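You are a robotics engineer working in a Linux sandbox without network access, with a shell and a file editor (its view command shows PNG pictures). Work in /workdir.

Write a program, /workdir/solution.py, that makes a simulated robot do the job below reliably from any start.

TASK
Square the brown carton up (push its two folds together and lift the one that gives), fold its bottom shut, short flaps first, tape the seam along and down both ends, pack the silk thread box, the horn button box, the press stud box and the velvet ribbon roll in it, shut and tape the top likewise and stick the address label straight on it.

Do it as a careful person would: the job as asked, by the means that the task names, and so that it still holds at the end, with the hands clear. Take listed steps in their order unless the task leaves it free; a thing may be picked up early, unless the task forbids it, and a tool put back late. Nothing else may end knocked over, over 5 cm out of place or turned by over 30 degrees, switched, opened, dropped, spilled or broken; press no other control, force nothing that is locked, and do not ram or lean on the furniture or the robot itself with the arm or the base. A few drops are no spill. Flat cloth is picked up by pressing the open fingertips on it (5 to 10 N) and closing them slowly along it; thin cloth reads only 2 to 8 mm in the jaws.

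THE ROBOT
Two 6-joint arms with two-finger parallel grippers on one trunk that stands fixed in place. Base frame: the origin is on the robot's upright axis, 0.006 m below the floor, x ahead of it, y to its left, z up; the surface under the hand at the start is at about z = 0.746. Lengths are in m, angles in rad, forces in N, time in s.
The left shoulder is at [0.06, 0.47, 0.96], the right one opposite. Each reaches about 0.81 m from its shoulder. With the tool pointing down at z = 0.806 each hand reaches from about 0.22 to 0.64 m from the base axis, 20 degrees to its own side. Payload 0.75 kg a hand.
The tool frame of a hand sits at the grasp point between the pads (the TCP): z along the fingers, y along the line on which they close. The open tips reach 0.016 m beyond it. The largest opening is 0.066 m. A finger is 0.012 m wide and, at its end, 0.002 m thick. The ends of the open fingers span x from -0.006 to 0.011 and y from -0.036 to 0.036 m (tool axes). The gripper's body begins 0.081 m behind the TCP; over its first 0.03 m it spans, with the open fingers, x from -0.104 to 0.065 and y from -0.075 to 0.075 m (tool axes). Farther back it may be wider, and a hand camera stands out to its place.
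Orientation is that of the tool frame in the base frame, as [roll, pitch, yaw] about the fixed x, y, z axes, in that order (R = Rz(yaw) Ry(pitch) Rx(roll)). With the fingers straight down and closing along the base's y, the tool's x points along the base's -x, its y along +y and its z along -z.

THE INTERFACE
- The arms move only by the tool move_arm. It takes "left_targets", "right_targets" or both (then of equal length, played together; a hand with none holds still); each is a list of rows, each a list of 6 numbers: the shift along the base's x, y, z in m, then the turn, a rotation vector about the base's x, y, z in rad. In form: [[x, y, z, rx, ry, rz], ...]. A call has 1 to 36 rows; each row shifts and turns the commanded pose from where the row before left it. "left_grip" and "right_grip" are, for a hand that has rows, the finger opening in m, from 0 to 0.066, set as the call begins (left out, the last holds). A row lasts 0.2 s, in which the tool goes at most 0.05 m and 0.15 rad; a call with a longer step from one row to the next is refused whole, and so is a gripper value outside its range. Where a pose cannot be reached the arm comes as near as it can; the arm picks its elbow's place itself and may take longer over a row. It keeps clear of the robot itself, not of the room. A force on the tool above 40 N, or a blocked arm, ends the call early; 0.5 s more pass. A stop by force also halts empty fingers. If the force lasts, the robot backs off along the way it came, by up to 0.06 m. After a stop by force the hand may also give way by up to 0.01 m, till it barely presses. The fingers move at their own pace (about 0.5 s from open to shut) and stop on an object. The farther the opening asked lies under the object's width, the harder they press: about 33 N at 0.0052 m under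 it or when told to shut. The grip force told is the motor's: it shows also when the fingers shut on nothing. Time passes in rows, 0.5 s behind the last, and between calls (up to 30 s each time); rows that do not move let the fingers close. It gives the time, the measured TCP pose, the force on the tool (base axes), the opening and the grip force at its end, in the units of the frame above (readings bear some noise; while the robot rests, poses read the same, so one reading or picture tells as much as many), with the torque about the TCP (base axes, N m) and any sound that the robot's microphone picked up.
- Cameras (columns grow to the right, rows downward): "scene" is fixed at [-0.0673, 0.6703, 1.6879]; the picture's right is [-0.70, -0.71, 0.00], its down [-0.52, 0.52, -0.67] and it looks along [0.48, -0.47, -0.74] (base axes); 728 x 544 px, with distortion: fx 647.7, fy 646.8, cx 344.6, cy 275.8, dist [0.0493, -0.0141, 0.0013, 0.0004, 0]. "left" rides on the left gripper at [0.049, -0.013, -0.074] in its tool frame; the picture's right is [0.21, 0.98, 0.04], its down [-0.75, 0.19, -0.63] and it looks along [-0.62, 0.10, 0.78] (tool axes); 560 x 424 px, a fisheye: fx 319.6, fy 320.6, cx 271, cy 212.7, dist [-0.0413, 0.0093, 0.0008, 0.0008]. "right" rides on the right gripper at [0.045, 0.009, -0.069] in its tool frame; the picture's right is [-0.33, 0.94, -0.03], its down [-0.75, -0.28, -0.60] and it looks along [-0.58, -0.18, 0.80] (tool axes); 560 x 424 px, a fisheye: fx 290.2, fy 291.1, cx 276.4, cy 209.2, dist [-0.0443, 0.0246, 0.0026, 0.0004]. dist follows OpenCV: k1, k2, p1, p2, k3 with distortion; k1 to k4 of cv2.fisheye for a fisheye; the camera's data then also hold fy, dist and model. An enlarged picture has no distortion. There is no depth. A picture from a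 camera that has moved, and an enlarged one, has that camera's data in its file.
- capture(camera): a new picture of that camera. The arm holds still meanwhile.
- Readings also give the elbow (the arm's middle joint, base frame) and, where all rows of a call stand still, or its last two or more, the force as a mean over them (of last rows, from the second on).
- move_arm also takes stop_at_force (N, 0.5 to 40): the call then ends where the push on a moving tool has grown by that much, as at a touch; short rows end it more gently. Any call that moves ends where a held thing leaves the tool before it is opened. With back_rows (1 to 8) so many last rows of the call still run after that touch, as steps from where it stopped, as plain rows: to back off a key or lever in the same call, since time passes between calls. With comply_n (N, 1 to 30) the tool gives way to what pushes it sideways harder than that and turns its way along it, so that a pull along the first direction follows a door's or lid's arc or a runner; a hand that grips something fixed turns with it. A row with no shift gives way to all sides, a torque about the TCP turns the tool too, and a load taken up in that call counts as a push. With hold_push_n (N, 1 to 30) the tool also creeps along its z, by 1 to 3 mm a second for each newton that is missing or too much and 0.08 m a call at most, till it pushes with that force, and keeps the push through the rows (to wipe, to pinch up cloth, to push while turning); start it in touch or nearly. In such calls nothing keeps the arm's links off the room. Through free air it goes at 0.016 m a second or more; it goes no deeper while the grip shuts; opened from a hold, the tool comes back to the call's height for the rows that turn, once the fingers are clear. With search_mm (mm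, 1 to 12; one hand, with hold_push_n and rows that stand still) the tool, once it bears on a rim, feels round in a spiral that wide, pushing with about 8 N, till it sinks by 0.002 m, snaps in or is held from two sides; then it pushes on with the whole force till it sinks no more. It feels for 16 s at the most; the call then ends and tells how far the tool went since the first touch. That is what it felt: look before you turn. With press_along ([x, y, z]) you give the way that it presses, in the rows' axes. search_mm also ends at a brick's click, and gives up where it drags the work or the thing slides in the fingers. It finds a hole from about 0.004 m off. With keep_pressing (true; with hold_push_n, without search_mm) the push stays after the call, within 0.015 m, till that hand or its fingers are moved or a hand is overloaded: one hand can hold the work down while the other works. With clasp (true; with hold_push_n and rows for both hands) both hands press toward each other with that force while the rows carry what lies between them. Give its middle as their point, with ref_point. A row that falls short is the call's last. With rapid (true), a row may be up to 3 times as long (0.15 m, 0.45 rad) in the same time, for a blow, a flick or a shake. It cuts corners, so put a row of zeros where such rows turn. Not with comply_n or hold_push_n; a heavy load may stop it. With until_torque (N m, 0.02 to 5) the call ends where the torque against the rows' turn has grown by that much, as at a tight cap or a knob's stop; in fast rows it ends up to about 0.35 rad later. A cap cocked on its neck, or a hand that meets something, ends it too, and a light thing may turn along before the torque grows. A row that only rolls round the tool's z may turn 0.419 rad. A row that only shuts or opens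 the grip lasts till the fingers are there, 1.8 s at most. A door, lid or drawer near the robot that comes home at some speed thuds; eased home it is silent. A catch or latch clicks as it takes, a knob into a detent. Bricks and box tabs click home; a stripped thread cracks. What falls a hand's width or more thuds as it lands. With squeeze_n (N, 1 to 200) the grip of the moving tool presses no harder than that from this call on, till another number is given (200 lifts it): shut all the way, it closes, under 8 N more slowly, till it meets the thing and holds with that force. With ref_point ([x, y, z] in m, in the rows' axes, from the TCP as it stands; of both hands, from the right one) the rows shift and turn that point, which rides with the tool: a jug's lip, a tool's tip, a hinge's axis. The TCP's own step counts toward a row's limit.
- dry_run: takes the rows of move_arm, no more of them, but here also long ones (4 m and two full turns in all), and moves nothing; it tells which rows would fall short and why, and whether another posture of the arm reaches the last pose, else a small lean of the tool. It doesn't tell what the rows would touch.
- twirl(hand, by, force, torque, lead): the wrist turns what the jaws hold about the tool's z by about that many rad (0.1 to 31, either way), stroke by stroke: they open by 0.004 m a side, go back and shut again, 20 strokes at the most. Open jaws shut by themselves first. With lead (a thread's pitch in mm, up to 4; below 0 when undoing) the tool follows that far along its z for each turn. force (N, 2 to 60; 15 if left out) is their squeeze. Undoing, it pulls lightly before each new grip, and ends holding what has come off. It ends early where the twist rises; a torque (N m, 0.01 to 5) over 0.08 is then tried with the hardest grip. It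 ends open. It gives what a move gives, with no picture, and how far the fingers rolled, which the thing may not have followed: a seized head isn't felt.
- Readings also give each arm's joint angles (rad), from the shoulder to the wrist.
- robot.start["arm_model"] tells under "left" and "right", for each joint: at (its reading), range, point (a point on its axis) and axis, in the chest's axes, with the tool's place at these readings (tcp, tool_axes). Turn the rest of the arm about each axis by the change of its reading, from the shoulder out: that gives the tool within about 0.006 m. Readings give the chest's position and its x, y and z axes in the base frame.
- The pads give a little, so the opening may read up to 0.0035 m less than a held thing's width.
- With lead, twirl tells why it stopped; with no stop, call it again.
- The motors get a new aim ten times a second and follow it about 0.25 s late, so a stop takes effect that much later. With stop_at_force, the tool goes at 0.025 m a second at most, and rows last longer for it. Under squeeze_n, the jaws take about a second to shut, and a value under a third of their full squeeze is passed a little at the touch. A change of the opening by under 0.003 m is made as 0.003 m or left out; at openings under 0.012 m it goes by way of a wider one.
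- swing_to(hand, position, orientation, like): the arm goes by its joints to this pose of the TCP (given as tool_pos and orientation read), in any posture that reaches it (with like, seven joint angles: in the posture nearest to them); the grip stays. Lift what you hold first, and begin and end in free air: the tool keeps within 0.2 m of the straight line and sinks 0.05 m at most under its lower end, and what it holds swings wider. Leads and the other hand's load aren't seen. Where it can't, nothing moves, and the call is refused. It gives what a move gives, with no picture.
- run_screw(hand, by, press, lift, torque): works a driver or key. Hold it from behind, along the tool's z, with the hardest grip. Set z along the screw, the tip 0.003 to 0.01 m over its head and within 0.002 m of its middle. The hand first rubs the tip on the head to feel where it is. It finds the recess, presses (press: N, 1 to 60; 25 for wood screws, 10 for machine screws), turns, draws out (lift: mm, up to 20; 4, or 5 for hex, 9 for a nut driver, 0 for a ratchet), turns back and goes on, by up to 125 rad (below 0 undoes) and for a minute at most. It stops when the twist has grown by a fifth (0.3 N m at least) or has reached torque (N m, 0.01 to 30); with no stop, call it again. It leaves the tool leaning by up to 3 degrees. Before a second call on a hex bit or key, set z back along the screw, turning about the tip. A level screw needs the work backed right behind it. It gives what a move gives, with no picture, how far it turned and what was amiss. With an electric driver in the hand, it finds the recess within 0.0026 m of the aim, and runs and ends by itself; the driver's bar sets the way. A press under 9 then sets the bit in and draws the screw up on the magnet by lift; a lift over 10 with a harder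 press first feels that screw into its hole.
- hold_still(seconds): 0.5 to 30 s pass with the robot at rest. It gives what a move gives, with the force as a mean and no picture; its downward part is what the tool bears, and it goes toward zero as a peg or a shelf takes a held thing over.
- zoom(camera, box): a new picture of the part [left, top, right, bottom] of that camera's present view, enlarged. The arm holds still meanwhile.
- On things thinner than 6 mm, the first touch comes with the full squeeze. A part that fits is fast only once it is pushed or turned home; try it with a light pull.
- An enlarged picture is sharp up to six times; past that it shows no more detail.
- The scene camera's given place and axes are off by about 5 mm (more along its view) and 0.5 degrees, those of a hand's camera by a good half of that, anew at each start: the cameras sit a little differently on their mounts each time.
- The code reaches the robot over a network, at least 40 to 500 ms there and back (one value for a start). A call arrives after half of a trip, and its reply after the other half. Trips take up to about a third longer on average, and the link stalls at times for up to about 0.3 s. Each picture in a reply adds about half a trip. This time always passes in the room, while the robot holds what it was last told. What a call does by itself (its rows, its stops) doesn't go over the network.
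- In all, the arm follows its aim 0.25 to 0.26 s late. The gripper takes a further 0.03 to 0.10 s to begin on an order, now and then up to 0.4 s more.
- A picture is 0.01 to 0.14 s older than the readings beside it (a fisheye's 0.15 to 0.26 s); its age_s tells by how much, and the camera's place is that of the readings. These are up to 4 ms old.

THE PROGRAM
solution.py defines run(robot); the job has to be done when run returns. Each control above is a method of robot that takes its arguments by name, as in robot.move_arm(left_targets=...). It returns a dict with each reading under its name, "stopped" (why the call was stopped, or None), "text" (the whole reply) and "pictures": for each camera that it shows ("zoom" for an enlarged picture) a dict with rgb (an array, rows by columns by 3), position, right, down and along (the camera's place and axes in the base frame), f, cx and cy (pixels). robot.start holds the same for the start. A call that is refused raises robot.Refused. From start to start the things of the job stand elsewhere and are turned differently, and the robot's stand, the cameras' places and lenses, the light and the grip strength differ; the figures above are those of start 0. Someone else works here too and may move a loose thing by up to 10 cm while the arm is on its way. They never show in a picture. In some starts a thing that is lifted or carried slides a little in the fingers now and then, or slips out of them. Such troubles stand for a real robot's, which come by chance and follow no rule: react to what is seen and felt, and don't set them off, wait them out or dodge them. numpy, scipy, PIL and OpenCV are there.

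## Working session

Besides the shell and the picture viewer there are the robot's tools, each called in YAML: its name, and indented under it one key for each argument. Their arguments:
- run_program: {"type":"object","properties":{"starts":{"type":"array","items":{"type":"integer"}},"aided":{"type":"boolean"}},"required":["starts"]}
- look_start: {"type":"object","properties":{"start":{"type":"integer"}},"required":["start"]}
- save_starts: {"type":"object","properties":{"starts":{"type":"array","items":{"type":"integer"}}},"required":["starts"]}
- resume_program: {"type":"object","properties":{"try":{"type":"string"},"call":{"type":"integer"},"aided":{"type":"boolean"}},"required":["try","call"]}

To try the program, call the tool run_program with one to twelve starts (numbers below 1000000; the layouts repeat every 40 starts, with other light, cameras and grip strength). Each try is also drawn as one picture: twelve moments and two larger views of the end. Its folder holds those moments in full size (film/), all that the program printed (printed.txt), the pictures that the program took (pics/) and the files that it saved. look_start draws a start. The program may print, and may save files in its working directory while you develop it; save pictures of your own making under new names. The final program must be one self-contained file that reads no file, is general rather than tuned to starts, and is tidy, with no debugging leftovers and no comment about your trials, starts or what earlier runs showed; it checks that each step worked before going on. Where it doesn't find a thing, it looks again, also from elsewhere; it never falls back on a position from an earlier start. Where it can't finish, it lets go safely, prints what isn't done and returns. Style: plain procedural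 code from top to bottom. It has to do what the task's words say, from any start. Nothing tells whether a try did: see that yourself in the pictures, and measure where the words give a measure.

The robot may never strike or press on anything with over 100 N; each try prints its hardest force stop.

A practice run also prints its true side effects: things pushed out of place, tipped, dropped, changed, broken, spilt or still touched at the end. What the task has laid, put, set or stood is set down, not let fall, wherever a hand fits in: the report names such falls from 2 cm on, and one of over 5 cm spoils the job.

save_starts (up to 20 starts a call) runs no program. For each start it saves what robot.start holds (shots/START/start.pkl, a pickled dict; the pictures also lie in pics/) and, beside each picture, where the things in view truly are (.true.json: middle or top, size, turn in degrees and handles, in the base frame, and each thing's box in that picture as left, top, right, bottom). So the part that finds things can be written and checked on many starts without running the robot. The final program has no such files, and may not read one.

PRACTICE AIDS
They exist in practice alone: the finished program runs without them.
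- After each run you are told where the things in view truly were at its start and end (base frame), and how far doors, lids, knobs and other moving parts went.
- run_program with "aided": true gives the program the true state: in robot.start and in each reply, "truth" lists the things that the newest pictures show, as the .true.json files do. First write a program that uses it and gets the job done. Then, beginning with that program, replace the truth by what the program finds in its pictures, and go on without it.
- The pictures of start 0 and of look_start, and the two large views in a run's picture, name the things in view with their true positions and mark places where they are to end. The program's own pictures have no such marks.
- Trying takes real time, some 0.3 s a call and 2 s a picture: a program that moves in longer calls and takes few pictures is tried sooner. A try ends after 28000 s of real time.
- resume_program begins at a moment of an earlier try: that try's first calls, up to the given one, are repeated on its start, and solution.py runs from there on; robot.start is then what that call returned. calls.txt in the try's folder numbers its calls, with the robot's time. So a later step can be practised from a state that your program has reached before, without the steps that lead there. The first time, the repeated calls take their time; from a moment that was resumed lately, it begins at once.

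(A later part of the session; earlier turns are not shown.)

```bash
cd /workdir; cat src/2_room.py src/3_things.py
```

```text
# ---------------------------------------------------------------- room to move
# A block is (middle, axes, half sizes). S["room"] names lists of blocks; S["held"] has those in each hand.

def block(o, m, low, high):
    """A block from two corners, in mm along the axes m from o."""
    low, high = np.array(low) / 1000, np.array(high) / 1000
    return o + m @ (low + high) / 2, m, (high - low) / 2


def moved(blocks, p, m):
    return [(p + m @ c, m @ k, half) for c, k, half in blocks]


STAND = [block(np.zeros(3), np.eye(3), *corners) for corners in (
    ((-300, -610, 775), (182, 610, 820)), ((-290, -50, 820), (-180, 50, 1600)))]
BODY = [block(-TIP, np.eye(3), *corners) for corners in (
    ((-26, -76, -98), (30, 76, -73)), ((-34, -25, -185), (25, 25, -98)), ((-110, -25, -137), (-34, 25, -93)),
    ((30, -28, -92), (68, 28, -62)), ((-45, -45, -245), (45, 45, -180)))]
FINGER = np.array([(x, y, z) for z, xs, ys in (
    (16, (-4, 8), (0, 2)), (0, (-8, 12), (1, 9)), (-15, (-13, 17), (2, 16)), (-30, (-19, 24), (4, 23)),
    (-45, (-24, 35), (6, 27)), (-60, (-16, 26), (6, 27))) for x in xs for y in ys]) / 1000 - TIP
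FINGER = np.vstack([FINGER, (FINGER[4:] + FINGER[:-4]) / 2])


def fingers(opening):
    finger = FINGER + Y * opening / 2
    return np.vstack([finger, finger * [1, -1, 1]])


def forearm(side, q):
    return block(forward(side, q)[0], rot(Z * q[0]) @ rot(Y * (q[1] + q[2])), (-35, -40, -30), (35, 40, 300))


def upper_arm(side, q):
    return block(SHOULDER[side], rot(Z * q[0]) @ rot(Y * q[1]), (-45, -55, -100), (90, 55, 340))


def arm_blocks(side, q, opening):
    wide = opening * 500
    jaws = [block(-TIP, np.eye(3), (low, -thick - wide, back), (high, thick + wide, front))
            for low, high, thick, back, front in ((-24, 35, 27, -73, -28), (-16, 20, 19, -28, -5), (-7, 11, 8, -5, 16))]
    return moved(BODY + jaws + S["held"][side], *forward(side, q)[2:]) + [forearm(side, q)]


def distance(points, blocks):
    """The least distance of points from blocks; below zero inside one."""
    if not blocks or not len(points):
        return 1.0
    c, m, half = (np.array(v) for v in zip(*blocks))
    d = np.abs((points - c[:, None]) @ m) - half[:, None]
    deep = d.max(-1).min()
    return deep if deep < 0 else math.sqrt((np.maximum(d, 0) ** 2).sum(-1).min())


def apart(some, others):
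    """The least gap between two lists of blocks, by their separating axes; below zero if they overlap."""
    if not some or not others:
        return 1.0
    c, m, a = (np.array(v)[:, None] for v in zip(*some))
    d, k, b = (np.array(v)[None] for v in zip(*others))
    r, t = m.swapaxes(2, 3) @ k, m.swapaxes(2, 3) @ (d - c)[..., None]
    a, b, s = a[..., None], b[:, :, None], np.abs(r) + 1e-6
    u, v = [1, 2, 0], [2, 0, 1]
    faces = np.maximum(np.abs(t) - a - (s * b).sum(3, keepdims=True),
                       np.abs((t * r).sum(2, keepdims=True)) - b - (s * a).sum(2, keepdims=True))
    edges = (np.abs(t[:, :, v] * r[:, :, u] - t[:, :, u] * r[:, :, v]) - a[:, :, u] * s[:, :, v] - a[:, :, v] * s[:, :, u]
             - b[..., u] * s[..., v] - b[..., v] * s[..., u]) / np.sqrt(np.maximum(1 - r * r, 1e-16))
    return np.maximum(faces, edges).max((2, 3)).min()


def other(side):
    return SIDES[side == "left"]


def blocks_but(*names):
    return [b for name, blocks in S["room"].items() if name not in names for b in blocks]


def clearance(side, q, opening, touch=(), skip=(), near=(), beside=()):
    """The room round an arm. Its fingers and load may meet what touch names and the blocks near;
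    beside are the other arm's blocks."""
    p, m = forward(side, q)[2:]
    tips, body, load = p + fingers(opening) @ m.T, [*moved(BODY, p, m), forearm(side, q)], moved(S["held"][side], p, m)
    untouched, robot = blocks_but(*touch, *skip), [(c, k, half + 0.01) for c, k, half in (*STAND, *beside)]
    return min(distance(tips, untouched + robot), apart(load, untouched + robot), apart(body, [*blocks_but(*skip), *near, *robot]))


def slack(side, q):
    """How far the joints are from their ends and the wrist from straight, as a length to compare with a clearance."""
    return min(within_range(side, q), abs(q[4]) - 0.1) * 0.1


def postures(side, poses):
    """The least slack and the joint angles along poses. The wrist bends the way that takes less turning, if it can."""
    found = [(-1.0, [])]
    for bend in (1, -1):
        qs = []
        for at in poses:
            q = next_posture(side, *at, qs[-1]) if qs else posture(side, *at, bend)
            if q is None:
                break
            qs.append(q)
        else:
            found.append((min(slack(side, q) for q in qs), qs))
    return max(found, key=lambda f: min(f[0], 0.02) - 0.0001 * sum(abs(q[3]) for q in f[1][:1]))


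def margin(side, poses, opening=0.0, near=None, **options):
    """The least room that an arm has along poses; below zero if it can't go there."""
    least, qs = postures(side, poses)
    for q, blocks in zip(qs, near or [()] * len(qs)):
        least = min(least, clearance(side, q, opening, near=blocks, **options))
        if least < -0.005:
            break
    return least


def resting(side):
    """The blocks of an arm where it is."""
    return arm_blocks(side, S[side]["q"], width(side))


def choose(what, options, score, enough=0.015, least=0.002):
    """The first option that leaves enough room, or else the one that leaves most."""
    best, most = None, least
    for option in options:
        room = score(option)
        if room > most:
            best, most = option, room
        if room >= enough:
            break
    if best is None:
        raise Trouble(f"there is no room to {what}")
    return best


def choose_pair(what, options, way, score, opening=0.0, enough=0.015):
    """An option for each hand, such that both have room and their ways keep apart."""
    good = {}
    for side in SIDES:
        good[side] = []
        for option in options[side]:
            room = min(score(side, option), enough)
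            if room > 0:
                good[side].append((room, option, postures(side, way(side, option))[1]))
            if sum(found[0] >= enough for found in good[side]) >= 25:
                break

    def together(pair):
        left, right = pair
        apart = min(clearance("left", a, 0.0, skip=S["room"], beside=arm_blocks("right", b, opening))
                    for a, b in zip(left[2], right[2]))
        return min(left[0], right[0], apart)

    ranked = [list(enumerate(sorted(good[side], key=lambda found: -found[0])[:25])) for side in SIDES]
    pairs = sorted(product(*ranked), key=lambda pair: pair[0][0] + pair[1][0])
    left, right = choose(what, ((a[1], b[1]) for a, b in pairs), together, enough)
    return {"left": left[1], "right": right[1]}


def hold(side, name=None, blocks=(), at=None):
    """Note what a hand carries, from its blocks in the room while the hand is at a pose."""
    p, m = at or pose(side)
    S["load"][side], S["held"][side] = name, moved(blocks, -m.T @ p, m.T)


def travel(side, way, opening=None):
    """Go through free air to the first of some poses, by a detour if the direct line is too tight."""
    if not S[side]["known"]:
        take_up(side)
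    ahead = postures(side, way)[1] or postures(side, way[:1])[1]
    if not ahead:
        raise Trouble(f"the {side} hand can't reach {np.round(way[0][0], 3)}")
    start, end = S[side]["q"], ahead[0]
    beside = resting(other(side))
    wide = max(width(side), opening or 0)
    ends = [(q, clearance(side, q, wide, beside=beside) - 0.004) for q in (start, end)]

    def route(vias):
        stops = [start, *vias, end]
        return [q for a, b in zip(stops, stops[1:]) for q in np.linspace(a, b, int(np.abs(b - a).max() / 0.08) + 2)[1:]]

    def spare(qs):
        least = 1.0
        for q in qs[::3] + qs[1::3] + qs[2::3]:
            wanted = min(0.035, *(room + 0.04 * np.abs(q - e).max() for e, room in ends))
            least = min(least, clearance(side, q, wide, beside=beside) - wanted)
            if least < -0.015:
                break
        return least

    def raised(q, by):
        wrist = forward(side, q)[1] - SHOULDER[side] + Z * by
        return np.r_[arm_angles(wrist * min(1, 0.56 / np.linalg.norm(wrist))), q[3:]]

    def detours():
        yield []
        for by in (0.05, 0.1, 0.17, 0.25, 0.35):
            yield [raised((start + end) / 2, by)]
            yield [raised(start, by), raised(end, by)]
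        random = np.random.default_rng(0)
        for spread in np.linspace(0.2, 0.9, 150):
            yield [np.clip(raised(q, 0.12) + random.normal(0, spread, 6) * [0.5, 0.5, 0.5, 1, 0.6, 1], LOW + 0.1, HIGH - 0.1)
                   for q in (start, end)]

    qs = choose(f"move the {side} hand", map(route, detours()), spare, enough=0, least=-0.015)
    drive({side: qs}, **({} if opening is None else {side + "_grip": opening}))


# ---------------------------------------------------------------- the things of the job
# The standing carton has x across the seam, y along it and z up, from the middle of its walls.
# Its walls and upper flaps count round from +x; a flap's angle is 0 upright and 90 shut.

BOARD = np.array([0.18, 0.43])
HALF = np.array([0.0765, 0.1065])
HINGE = np.array([0.0505, 0.0465])
FLAP, CARD = 0.075, 0.0035
LID = HINGE[0] + CARD / 2
FLAPS = ("far flap", "left flap", "near flap", "right flap")
CARTON = ("walls", *FLAPS)
GOODS = {"silk thread box": (85, 45, 32), "horn button box": (60, 48, 30), "press stud box": (70, 42, 26),
         "velvet ribbon roll": (52, 52, 28)}
HANDLE, ROLLER, ROLLER_RADIUS = np.array([-0.03, -0.017, 0.016]), np.array([0.141, -0.051, 0.029]), 0.012
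GUN_GRASP = tool(36, 0, 180)


def wall_frame(c, k, i, shear):
    """The middle of a wall, and axes with x out of its outer face and z up."""
    return c + k @ spin(Z, 90 * i + shear * (1 - i % 2)) @ X * HALF[i % 2], k @ spin(Z, 90 * i + shear * (i % 2))


def flap_frame(c, k, i, angle):
    """The middle of a flap's crease, and axes with x out of its outer face and z toward its edge."""
    o, m = wall_frame(c, k, i, S["shear"])
    return o + m[:, 2] * HINGE[i % 2], m @ spin(Y, -angle)


def flap_block(c, k, i, angle):
    wide = HALF[1 - i % 2] * 1000 - 1
    return block(*flap_frame(c, k, i, angle), (-2, -wide, 0), (2, wide, FLAP * 1000))


def note_carton(c, k, flaps, shear=0.0):
    S.update(carton=(c, k), flaps=list(flaps), shear=shear)
    wide, high, depth = 1000 * HALF[::-1], 1000 * HINGE, 1000 * (c - S["board"][0])[2]
    S["room"]["walls"] = [block(*wall_frame(c, k, i, shear), (-2, -wide[i % 2], -depth), (2, wide[i % 2], high[i % 2]))
                          for i in range(4)]
    for i, name in enumerate(FLAPS):
        S["room"][name] = [flap_block(c, k, i, flaps[i])]


def note_flaps(angles):
    note_carton(*S["carton"], [angles.get(i, a) for i, a in enumerate(S["flaps"])], S["shear"])


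def tube_block(c, k):
    return c, k, np.r_[HALF + CARD / 2, HINGE[0] + FLAP]


def closed_block(c, k):
    return block(c, k, (-79, -109, -126), (79, 109, 53))


def gun_blocks(g, m):
    return [block(g, m, *corners) for corners in (
        ((-20, -24, 0), (90, 40, 58)), ((3, -47, 0), (67, 63, 58)), ((-153, -32, 12), (-20, -2, 46)),
        ((60, -63, 0), (153, -25, 58)))]


def ground(p):
    """The place under a point, on the board or on the table beside it."""
    o, b = S["board"]
    return np.r_[p[:2], o[2] - 0.012 * np.any(np.abs((p - o) @ b)[:2] > BOARD)]
```

```bash
cd /workdir; cat src/4_sight.py
```

```text
# ---------------------------------------------------------------- cameras
# S["errors"] has, for each camera, its shift and turn on its mount; for a hand's camera there follow
# its arm's joint offsets and the shift and turn of that arm's base.

PART = {"left": slice(0, 18), "right": slice(18, 36), "scene": slice(36, 42)}
ARM_SPREAD = np.array([3, 3, 3, 4, 4, 4, 15, 7, 7, 35, 30, 30, 3, 2, 2, 5, 6, 1]) / 1000
ERROR_SPREAD = np.r_[ARM_SPREAD, ARM_SPREAD, [0.007] * 3, [0.009] * 3]
STRAY = np.repeat([0.0007, 0.002], 3)


def note_errors(errors):
    S["errors"] = errors
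    for side in SIDES:
        e = errors[PART[side]]
        ZERO[side], BASE[side] = e[6:12], (SHOULDER[side] + e[12:15], rot(e[15:]))


def placed(camera, errors):
    """A camera with the place and axes that follow from these errors."""
    name, (p, m), (o, b) = camera["name"], camera["mount"], (np.zeros(3), np.eye(3))
    e = errors[PART[name]]
    if name in SIDES:
        o, b = chain(camera["joints"] + e[6:12], SHOULDER[name] + e[12:15], rot(e[15:]))[2:]
    return dict(camera, position=o + b @ (p + e[:3]), axes=b @ rot(e[3:6]) @ m)


def prepared(name, picture):
    """A picture with its camera's true place, its slopes of brightness, and what the robot hides in it."""
    p, m = np.array(picture["position"]), np.column_stack([picture[axis] for axis in ("right", "down", "along")])
    camera = dict(picture, name=name, mount=(p, m), robot=STAND + [upper_arm(side, joints(side)) for side in SIDES])
    free = np.ones(picture["rgb"].shape[:2], np.float32)
    for side in SIDES:
        if side != name:
            camera["robot"] += arm_blocks(side, joints(side), width(side))
            continue
        o, b = as_read(side, joints(side))
        camera.update(mount=((p - o) @ b, b.T @ m), joints=joints(side) - ZERO[side])
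        for finger in np.split(fingers(width(side)), 2):
            cv2.fillConvexPoly(free, cv2.convexHull(project(dict(camera, axes=m), o + finger @ b.T).astype(np.int32)), 0)
    camera["free"] = cv2.erode(free, np.ones((13, 13)), borderValue=0)
    camera["shade"] = np.log(cv2.GaussianBlur(np.float32(picture["rgb"]), (0, 0), 1.0) + 15)
    camera["slopes"] = [cv2.Sobel(camera["shade"], -1, *order) / 8 * camera["free"][..., None] for order in ((1, 0), (0, 1))]
    return placed(camera, S["errors"])


def look(*names, at=None, span=0.2):
    """New pictures of these cameras, and an enlarged one of the scene round a point if it is in view."""
    wait(0.5)
    cameras = [prepared(name, S["robot"].capture(camera=name)["pictures"][name]) for name in names]
    if at is not None:
        scene = S["scene"]
        size, middle = np.array(scene["free"].shape[::-1]), project(scene, at)
        half = size / size[1] * min(size[1] / 2, span * scene["f"] / np.linalg.norm(at - scene["position"]))
        if np.all(middle > 0) and np.all(middle < size):
            middle = np.clip(middle, half, size - half)
            box = np.r_[middle - half, middle + half].astype(int).tolist()
            cameras.append(prepared("scene", S["robot"].zoom(camera="scene", box=box)["pictures"]["zoom"]))
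    return cameras


def project(camera, points):
    x, y, z = np.moveaxis((points - camera["position"]) @ camera["axes"], -1, 0)
    k = camera.get("dist")
    if camera.get("model") == "fisheye":
        r = np.hypot(x, y) + 1e-12
        t = np.minimum(np.arctan2(r, z), 1.5)
        s = t * (1 + k[0] * t ** 2 + k[1] * t ** 4 + k[2] * t ** 6 + k[3] * t ** 8) / r
        x, y = x * s, y * s
    else:
        x, y = x / np.maximum(z, 1e-3), y / np.maximum(z, 1e-3)
        if k is not None:
            r = np.minimum(x * x + y * y, 1.2)
            s = 1 + k[0] * r + k[1] * r ** 2 + k[4] * r ** 3
            x, y = x * s + 2 * k[2] * x * y + k[3] * (r + 2 * x * x), y * s + k[2] * (r + 2 * y * y) + 2 * k[3] * x * y
    return np.stack([camera["cx"] + camera["f"] * x, camera["cy"] + camera.get("fy", camera["f"]) * y], -1)


def sample(image, pixels):
    return cv2.remap(image, pixels.astype(np.float32), None, cv2.INTER_LINEAR)


# ---------------------------------------------------------------- fitting edges to pictures
# Edges are an array of short strokes, each a pair of points.

def strokes(*chains):
    """Edges along chains of corners, which are given in mm."""
    found = []
    for corners in map(np.array, chains):
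        for a, b in zip(corners, corners[1:]):
            n = max(1, round(np.linalg.norm(b - a) / 7))
            found.append((a + np.outer((np.arange(n) + 0.5) / n, b - a))[:, None] + np.outer([0, 1], unit(b - a)))
    return np.vstack(found) / 1000


def hidden(eye, points, blocks):
    """Which points lie behind blocks."""
    if not blocks:
        return np.zeros(len(points), bool)
    c, m, half = (np.array(v) for v in zip(*blocks))
    start, ray = (eye - c[:, None]) @ m, (points - eye) @ m + 1e-12
    ends = (-half[:, None] - start) / ray, (half[:, None] - start) / ray
    enter, leave = np.minimum(*ends).max(-1), np.maximum(*ends).min(-1)
    return ((enter < leave) & (leave > 0) & (enter < 1 - 0.007 / np.linalg.norm(points - eye, axis=1))).any(0)


def in_view(camera, points, blocks):
    free = sample(camera["free"], project(camera, points)[None])[0] > 0.9
    return free & ~hidden(camera["position"], points, [*blocks, *camera["robot"]])


def trace(camera, edges):
    """Where strokes lie in a picture, and their normals there."""
    pixels, ahead = project(camera, edges).swapaxes(0, 1)
    return pixels, (ahead - pixels)[:, ::-1] * [-1, 1] / np.linalg.norm(ahead - pixels, axis=1, keepdims=True)


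def crossings(camera, pixels, normals, reach, signed):
    """How clearly an edge crosses each normal, from 0 to 1, at each pixel within reach.
    A signed edge must get brighter along the normal."""
    places = pixels[:, None] + normals[:, None] * np.arange(-reach, reach + 1)[:, None]
    gx, gy = (sample(slope, places) for slope in camera["slopes"])
    nx, ny = normals.T[..., None, None]
    across, along = gx * nx + gy * ny, gy * nx - gx * ny
    steep = across[..., 0] if signed else np.abs(across).max(-1)
    clear = np.maximum(steep - 1.5 * np.abs(along).max(-1), 0) * (steep >= ndimage.maximum_filter1d(steep, 3))
    return clear / (clear + (0.04 if signed else 0.012))


def fit(model, mean, cov, signed=False, rounds=3):
    """Bring edges onto those in the pictures. model(values) lists (camera, edges, hiding blocks) for each picture;
    mean and cov tell what is known of the values. Gives the new mean and cov, and how clearly each stroke was found."""
    root, random, n = np.linalg.cholesky(cov), np.random.default_rng(0), len(mean)
    u, info, found = np.zeros(n), np.eye(n), np.zeros(1)
    for scope, thin in ((1, 3), (0.3, 1), (0.1, 1))[:rounds]:
        views, *nudged = (model(mean + root @ (u + d)) for d in np.vstack([np.zeros(n), np.eye(n) * 0.01]))
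        rows, traced = [], []
        for i, (camera, edges, blocks) in enumerate(views):
            seen = np.flatnonzero(in_view(camera, edges[::thin, 0], blocks)) * thin
            if len(seen):
                pixels, normals = trace(camera, edges[seen])
                rows.append(np.column_stack([((project(v[i][0], v[i][1][seen, 0]) - pixels) * normals).sum(1) * 100 for v in nudged]))
                traced.append((camera, pixels, normals))
        if not rows:
            break
        slope = np.vstack(rows)
        reach = int(min(90, 8 + 2.5 * scope * np.percentile(np.linalg.norm(slope, axis=1), 90)))
        clear = np.vstack([crossings(*t, reach, signed) for t in traced])
        peaks = np.argsort(-clear)[:, :8]
        clear, peaks = np.take_along_axis(clear, peaks, 1), peaks - reach
        steps, each = np.arange(-reach, reach + 1)[:, None], np.arange(len(slope))
        tries = random.normal(0, scope, (2000, n)) * np.linspace(0, 1.6, 2000)[:, None] ** 0.5

        def look_up(table):
            return table[each, np.clip(np.rint(tries @ slope.T), -reach, reach).astype(int) + reach]

        for blur, keep in ((reach / 10 + 1.5, 40), (reach / 25 + 1.5, 16), (1.2, 8)):
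            near = clear[:, None] * np.exp(-0.5 * np.float32((peaks[:, None] - steps) / blur) ** 2)
            pull, weight = np.take_along_axis(peaks, near.argmax(2), 1), near.max(2)
            weight[:, [0, -1]] = 0
            for _ in range(4):
                tries = tries[np.argsort(((tries + u) ** 2).sum(1) - 2 * look_up(weight).sum(1))[:keep]]
                weighted = look_up(weight)[:, None] * slope.T / (2 * blur) ** 2
                infos = weighted @ slope + np.eye(n)
                tries = np.linalg.solve(infos, weighted @ look_up(pull)[..., None] - u[:, None])[..., 0]
        u, info, found = u + tries[0], infos[0], look_up(weight)[0]
    return mean + root @ u, root @ np.linalg.inv(info) @ root.T, found


def oblong(x, y, z, middle=(0, 0)):
    return [(middle[0] + i * x, middle[1] + j * y, z) for i, j in ((1, 1), (-1, 1), (-1, -1), (1, -1), (1, 1))]


def circle(radius, z, middle=(0, 0)):
    return [(middle[0] + radius * math.cos(a), middle[1] + radius * math.sin(a), z) for a in np.linspace(0, 2 * np.pi, 37)]


def put(edges, o, m):
    return o + edges @ m.T


# These two have the dark board to their left. The flat carton is counted from the middle of its left fold.
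BOARD_EDGES = strokes(oblong(*BOARD * 1000, 0))
FLAT_EDGES = strokes([(126, -4, 6), (126, -146, 8)], [(126.5, -154, 13), (126.5, -356, 13)], [(0, 1.5, 7), (46, 1.5, 7)],
                     [(54, -2.3, 7.5), (120, -2.3, 7.5)], [(120, -357, 13), (54, -357, 13)], [(46, -361, 12.5), (0, -361, 12.5)],
                     [(120, -147.3, 12.5), (54, -147.3, 12.5)], [(54, -152.6, 13), (120, -152.6, 13)])
FLAT_EDGES = np.vstack([FLAT_EDGES, FLAT_EDGES[:, ::-1] * [-1, 1, 1]])


def standing(v):
    """A place and level axes from x, y, z and a turn."""
    return np.array(v[:3]), rot(Z * v[3])


def best_fit(model, seeds, cov, signed=False):
    """The best fit from several first guesses."""
    fits = sorted((fit(model, seed, cov, signed, 1) for seed in seeds), key=lambda f: -(f[2] - 0.2).sum())
    return max((fit(model, f[0], cov, signed) for f in fits[:3]), key=lambda f: (f[2] - 0.2).sum())


def match(views):
    """How well edges lie on those in the pictures as they are."""
    total = 0.0
    for camera, edges, blocks in views:
        seen = in_view(camera, edges[:, 0], blocks)
        if seen.any():
            total += (crossings(camera, *trace(camera, edges[seen]), 3, False)[:, 1:-1].max(1) - 0.25).sum()
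    return total


# ---------------------------------------------------------------- finding things
# A shape gives a thing's edges and blocks from its x, y, z, turn and further values.
# A hue is a direction in the plane of red against green and blue against green.

EYE, GAZE = np.array([0.045, 0, -0.087]), unit([-0.45, 0, 0.9])
HUES = dict(zip(GOODS, np.array([(0.22, 0.3), (-0.24, -0.33), (-0.12, 0.26), (0.8, -0.15)])))
GUN_EDGES = strokes(circle(54.2, 54.3, (36, 8.7)), circle(37.8, 54.3, (36, 8.7)), oblong(65, 11, 42.8, (-87, -17.7)))
LABEL_EDGES = strokes(oblong(57, 38, 0))
FLAP_EDGES = [strokes([(0, -y, 4), (0, -y, 75), (0, y, 75), (0, y, 4)]) for y in (104, 74)]
WALL_EDGES = [[strokes([(1, -y, z), (1, y, z), (1, y, -low), (1, -y, -low)]) for y, z, low in walls]
              for walls in (((107, 50.5, 52), (77, 46.5, 50)), ((107, 50.5, 125.5), (77, 46.5, 123)))]


def watch(side, target, far, turn=0, tilts=(20, 10, 30, 0)):
    """Take a free hand to where its camera sees a point from its own side."""
    heading = heading_of(target - SHOULDER[side]) + turn
    poses = ((target - m @ (EYE + GAZE * (far + more)), m) for more in (0, 0.06, -0.06, 0.12) for m in (
        tool(tilt, heading + swing, 0) for swing, tilt in product((0, 20, -20, 40, -40), tilts)))
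    travel(side, [choose("look", poses, lambda at: margin(side, [at], 0.066, beside=resting(other(side))))], 0.066)


def rest(*sides):
    """Take hands out of the way, to where they overlook the work place."""
    for side in sides:
        watch(side, S["place"][0] + Z * 0.02, 0.55 if side == "left" else 0.38)


def chroma(camera, points):
    shade = sample(camera["shade"], project(camera, points))
    return shade[..., ::2] - shade[..., 1:2] - S["cast"][camera["name"]]


def tinted_spots(cameras, hue, around, blocks):
    """The likeliest places, level with a point and round it, of something that has a hue."""
    grid = around + np.moveaxis(np.mgrid[-0.3:0.3:0.005, -0.6:0.6:0.005, :1], 0, -1)[:, :, 0]
    votes = np.zeros(grid.shape[:2])
    for camera in cameras:
        tint = chroma(camera, grid)
        tinted = tint @ unit(hue) > np.maximum(0.5 * np.linalg.norm(hue), 0.9 * np.linalg.norm(tint, axis=2))
        if tinted.any():
            votes[tinted] += in_view(camera, grid[tinted], blocks)
    votes = ndimage.gaussian_filter(votes, 4.5) - 0.7 * ndimage.gaussian_filter(votes, 12)
    peaks = (votes == ndimage.maximum_filter(votes, 7)) & (votes > 0.01)
    return grid[peaks][np.argsort(-votes[peaks])[:3]]


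def round_about(mean):
    return [np.r_[mean[:4] + [x, y, 0, turn], mean[4:]] for x, y, turn in
            product(np.arange(-0.09, 0.1, 0.045), np.arange(-0.09, 0.1, 0.045), (-0.25, 0, 0.25))]


def shown(cameras, shape, blocks):
    """The model of a shape in pictures, among other blocks."""
    def model(v):
        edges, own = shape(v)
        return [(camera, edges, [*own, *blocks]) for camera in cameras]
    return model


def looks(what, target, *sides, span=0.2):
    """Pictures of a place: first from where the hands are, then with these free hands taken elsewhere."""
    yield look(*SIDES, at=target, span=span)
    for far, turn in ((0.3, 0), (0.36, 40), (0.42, -40)):
        for side in sides:
            watch(side, target, far + 0.12 * (len(sides) - 1) * (side == "left"), turn)
        yield look(*SIDES, at=target, span=span + 0.1)
    raise Trouble(f"the {what} can't be found")


def locate(what, shape, mean, spread, least, own, *sides, signed=False):
    """Fit a shape where it is thought to be, or else round about; own names its blocks in the room."""
    for cameras in looks(what, shape(mean)[0].mean((0, 1)), *sides):
        for seeds in ([mean], round_about(mean)):
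            v, _, found = best_fit(shown(cameras, shape, blocks_but("leaflet", "board", *own)), seeds, np.diag(spread) ** 2, signed)
            if found.mean() > least and len(found) > 30:
                return v


def table_model(cameras, flat):
    """The board, and the flat carton if asked, as the cameras see them. The values are the errors,
    the board's place and turn, the carton's x, y and turn, and a stray shift and turn of the camera."""
    def model(v):
        edges = [put(BOARD_EDGES, *standing(v[42:46]))] + [put(FLAT_EDGES, *standing(v[[46, 47, 44, 48]]))] * flat
        errors = v[:42] + np.tile(np.r_[v[49:], np.zeros(12)], 3)[:42]
        return [(placed(camera, errors), np.vstack(edges), []) for camera in cameras]
    return model


def find_board():
    """First values for the table's model, from a look over the whole table."""
    middle = np.array([0.45, -0.2, 0.752])
    cov = np.diag(np.r_[ERROR_SPREAD, 0.025, 0.025, 0.01, 0.05, 0.02, 0.02, 0.08, STRAY] ** 2)
    watch("left", middle + Y * 0.25, 0.45, tilts=(0, 10))
    watch("right", middle - Y * 0.05, 0.5, -30, (0, 10))
    for cameras in looks("board with the flat carton", middle, *SIDES, span=1):
        seeds = (np.r_[S["errors"], middle + [x, y, 0], turn, np.zeros(9)] for x, y, turn in
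                 product(np.arange(-0.09, 0.1, 0.06), np.arange(-0.3, 0.25, 0.06), np.arange(-0.3, 0.31, 0.12)))
        v = best_fit(table_model(cameras, False), seeds, cov, True)[0]
        o, b = standing(v[42:46])
        seeds = (np.r_[v[:46], seed[[0, 1, 3]], v[49:]] for seed in round_about(np.r_[o + b[:, 1] * 0.18, v[45]]))
        v, _, found = best_fit(table_model(cameras, True), seeds, cov, True)
        if found.mean() > 0.45:
            return np.r_[S["errors"], v[42:]], cov, cameras


def viewing_poses(side):
    """A round of very different postures in which a hand's camera sees the flat carton."""
    o, k = S["flat"]
    random, found = np.random.default_rng(1), []
    for _ in range(3000):
        m = tool(*random.uniform([0, -180, -180], [85, 180, 180]))
        p = o - k[:, 1] * random.uniform(*((0, 0.1) if side == "left" else (0.1, 0.3))) - m @ (EYE + GAZE * random.uniform(0.27, 0.42))
        if len(found) < 60 and (m @ GAZE)[2] < -0.6 and p[2] > o[2] + 0.13 and margin(side, [(p, m)], 0.066, beside=resting(other(side))) > 0.02:
            found.append(postures(side, [(p, m)])[1][0])
    picked = [S[side]["q"]]
    for _ in range(9):
        picked.append(max(found, key=lambda q: np.linalg.norm((q - picked) * [2, 2, 2, 1, 1, 0.5], axis=1).min()))
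    return [forward(side, q)[2:] for q in sorted(picked[1:], key=lambda q: q[5])]


def survey():
    """Find the board, learn the errors of cameras and arms from many views of it, and find the things on it."""
    def note_table():
        note_errors(v[:42])
        o, b = S["board"] = standing(v[42:46])
        S["flat"] = standing(v[[46, 47, 44, 48]])
        S["room"].update(board=[block(o, b, (-200, -600, -100), (600, 600, 0))],
                         leaflet=[block(o + b @ [0.2, 0, -0.012], b @ spin(Y, 30), (0, -280, 0), (100, 340, 300))])

    def learn(camera):
        new = fit(table_model([camera], True), np.r_[v[:49], 0 * STRAY], block_diag(cov[:49, :49], np.diag(STRAY ** 2)), True)
        return new[:2] if new[2].mean() > 0.4 else (v, cov)

    note_errors(np.zeros(42))
    S["scene"] = prepared("scene", S["robot"].start["pictures"]["scene"])
    S["room"] = {"board": [block(np.zeros(3), np.eye(3), (200, -900, 600), (900, 600, 850))]}
    v, cov, cameras = find_board()
    for camera in cameras[::-1]:
        v, cov = learn(camera)
    note_table()
    for side in SIDES[::-1]:
        travel(other(side), [(SHOULDER[other(side)] * [5, 1.2, 1.1], tool(0, 0, 0))])
        for at in viewing_poses(side):
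            travel(side, [at])
            v, cov = learn(*look(side))
    note_table()
    o, b = S["board"]
    S["scene"], *cameras = (placed(camera, v) for camera in (S["scene"], *cameras))
    bare = put(strokes(oblong(160, 410, 0))[:, 0], o, b)
    S["cast"] = dict.fromkeys(PART, 0)
    for camera in cameras:
        S["cast"][camera["name"]] = np.median(chroma(camera, bare[None, in_view(camera, bare, [])])[0], axis=0)
    S["gun"], S["label"] = (o + b @ [0, -0.32, 0], b @ spin(Z, 10)), (o + b @ [0.08, 0.3, 0.075], b)
    watch("left", o + b @ [0, 0.3, 0], 0.33, tilts=(0, 10, 20))
    watch("right", S["gun"][0], 0.33, tilts=(0, 10, 20))
    find_gun()
    find_label()
    for name in GOODS:
        find_good(name, "left")
    find_flat()


def values(o, m):
    return np.r_[o, heading_of(m[:, 1]) * DEG - np.pi / 2]


def find_flat():
    S["flat"] = standing(locate("flat carton", lambda v: (put(FLAT_EDGES, *standing(v)), []), values(*S["flat"]),
                                [0.015, 0.015, 0.0005, 0.08], 0.45, CARTON, "right", signed=True))
    S["room"]["walls"] = [block(*S["flat"], (-126, -362, 0), (126, 0, 12))]


def find_gun():
    S["gun"] = standing(locate("tape gun", lambda v: (put(GUN_EDGES, *standing(v)), []), values(ground(S["gun"][0]), S["gun"][1]),
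                               [0.015, 0.015, 0.001, 0.1], 0.55, ["gun"], "right"))
    S["room"]["gun"] = gun_blocks(*S["gun"])


def find_roller():
    """See how the tape gun sits in the jaws."""
    held, S["held"]["right"] = S["held"]["right"], []
    model = shown(look("right", at=pose("right")[0] - Z * 0.07), lambda v: (put(put(GUN_EDGES, *gun_in_jaws(v)), *pose("right")), []), [])
    S["held"]["right"] = held
    v, _, found = best_fit(model, [np.r_[0, 0, 0, Y * swivel * DEG] for swivel in range(-18, 19, 6)],
                           np.diag([0.003, 0.001, 0.003, 0.02, 0.06, 0.02]) ** 2)
    if found.mean() < 0.35:
        raise Trouble("the tape gun can't be seen in the hand")
    note_gun(*gun_in_jaws(v))


def find_label():
    S["label"] = standing(locate("address label", lambda v: (put(LABEL_EDGES[:, ::-1], *standing(v)), []), values(*S["label"]),
                                 [0.015, 0.015, 0.001, 0.08], 0.55, ["label", "feeder"], "left", signed=True))
    S["room"].update(feeder=[block(*S["label"], (-38, -60, -75), (85, 60, 1))], label=[block(*S["label"], (-58, -38, -3), (57, 38, 2))])


def find_good(name, side):
    """Find one of the goods by its colour, and fit its outline."""
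    half = np.array(GOODS[name]) / 2
    x, y, z = half * [1, 1, 2]
    if "roll" in name:
        edges, cores = strokes(circle(x, z), circle(x, 0)), [(Z * z / 2, spin(Z, a), half * [0.72, 0.72, 1]) for a in (0, 30, 60)]
    else:
        edges = strokes(oblong(x, y, z), oblong(0.9 * x, 0.73 * y, z), oblong(x, y, 0), *zip(oblong(x, y, 0)[1:], oblong(x, y, z)[1:]))
        cores = [(Z * z / 2, np.eye(3), half)]

    def shape(v):
        return put(edges * v[4], *standing(v)), moved([(c * v[4] / 1000, k, h * v[4] / 1000) for c, k, h in cores], *standing(v))

    last = S["room"].pop(name, [])
    around = ground(last[0][0] if last else S["label"][0] - X * 0.08) + Z * 0.02
    blocks = blocks_but("leaflet", "board")
    for cameras in looks(name, around, side):
        seeds = [np.r_[ground(spot), turn, 1] for spot in tinted_spots(cameras, HUES[name], around, blocks)
                 for turn in np.arange(0, 3, 9 if "roll" in name else 0.4)]
        seeds += [np.r_[values(ground(c), k), size[0] * 1000 / x] for c, k, size in last]
        if seeds:
            spread = [0.012, 0.012, 0.002, 0.001 if "roll" in name else 0.15, 0.04]
            v, _, found = best_fit(shown(cameras, shape, blocks), seeds, np.diag(spread) ** 2)
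            if found.mean() > 0.45 and len(found) > 25:
                o, k = standing(v)
                S["room"][name] = [(o + Z * z * v[4] / 2000, k, half * v[4] / 1000)]
                return


def tube_shape(c, k, shear, flaps, bottom_open):
    """Edges and thin blocks of the carton with its upper flaps at these angles."""
    edges, blocks = [], []
    for i, angle in enumerate(flaps):
        o, m = wall_frame(c, k, i, shear)
        hinge, axes = o + m[:, 2] * HINGE[i % 2], m @ spin(Y, -angle)
        wide, high = 1000 * HALF[1 - i % 2], 1000 * HINGE[i % 2]
        edges += [put(FLAP_EDGES[i % 2], hinge, axes), put(WALL_EDGES[bottom_open][i % 2], o, m)]
        blocks += [block(hinge, axes, (-0.2, 4 - wide, 1), (0.2, wide - 4, 73)),
                   block(o, m, (-0.2, -wide, -high - 73 * bottom_open), (0.2, wide, high))]
    return np.vstack(edges), blocks


def find_lying():
    """Find the opened carton as it lies on its lower long wall."""
    o, k = S["flat"]

    def lying(v):
        c, m = standing(v)
        return c + m @ spin(X, -v[4]) @ Z * HALF[0], m @ spin(Y, -90), v[4]

    def shape(v):
        return tube_shape(*lying(v), v[5:], True)

    seeds = [np.r_[values(o + k @ [0, y - HALF[1], CARD / 2], k), shear, 0, 0, 0, 0]
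             for y, shear in product(np.arange(-0.08, 0.09, 0.04), range(-15, 61, 15))]
    for cameras in looks("opened carton", lying(seeds[0])[0] + k[:, 1] * 0.08, *SIDES):
        v, _, found = best_fit(shown(cameras, shape, blocks_but("leaflet", "board", *CARTON)), seeds,
                               np.diag([0.02, 0.02, 0.0005, 0.12, 8, 4, 4, 4, 4]) ** 2)
        if found.mean() > 0.35:
            return lying(v)


def find_carton(*free):
    """Find the standing carton and the angles of its upper flaps."""
    c, k = S["carton"]
    bottom_open = bool(c[2] - S["board"][0][2] > 0.09)
    spread = np.array([0.015, 0.015, 0.0005, 0.1, 6 if bottom_open else 1, 10, 10, 10, 10])
    mean = np.r_[values(c, k), S["shear"], S["flaps"]]
    for cameras in looks("carton", c + Z * 0.02, *free):
        model = shown(cameras, lambda v: tube_shape(*standing(v), v[4], v[5:], bottom_open), blocks_but("leaflet", "board", *CARTON))
        for seeds in ([mean], round_about(mean)):
            v = best_fit(model, seeds, np.diag(spread) ** 2)[0]
            for i in range(5, 9):
                v[i] = max([v[i], *range(-78, 112, 3)], key=lambda angle: match(model(np.r_[v[:i], angle, v[i + 1:]])) - 0.05 * abs(angle - mean[i]))
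            v, _, found = fit(model, v, np.diag(spread / 3) ** 2)
            if found.mean() > 0.35:
                return note_carton(np.r_[v[:2], c[2]], standing(v)[1], v[5:], v[4])


def gun_in_jaws(v):
    """The gun's place and axes in the hand, once it has shifted and turned about the pads."""
    axes = rot(v[3:]) @ GUN_GRASP.T
    return v[:3] - TIP - axes @ (HANDLE - GUN_GRASP @ TIP), axes


def note_gun(g, axes):
    S["roller"], S["room"]["gun"] = (g + axes @ ROLLER, axes), []
    S["load"]["right"], S["held"]["right"] = "gun", gun_blocks(g, axes)


def seen_tape(cameras):
    """How much more orange than the card beside it the seam is, from 35 mm down one end to as far down the other."""
    c, k = S["carton"]
    end = HALF[1] + CARD / 2
    stops = [(sign * end, LID - down, sign * Y) for sign, down in product((-1, 1), (0.013, 0.024, 0.035))]
    stops += [(y, LID, Z) for y in np.linspace(-0.095, 0.095, 11)]
    found = []
    for y, z, normal in stops:
        points = c + np.array([(x, y, z) for x in (-0.01, -0.005, 0.005, 0.01, -0.055, -0.045, 0.045, 0.055)]) @ k.T
        tints = [chroma(camera, points[None])[0] @ [0.5, -0.85] for camera in cameras
                 if unit(camera["position"] - points[0]) @ k @ normal > 0.25 and in_view(camera, points, blocks_but("leaflet", "board", *CARTON)).all()]
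        found.append(max((tint[:4].mean() - tint[4:].mean() for tint in tints), default=np.nan))
    return np.array(found)
```

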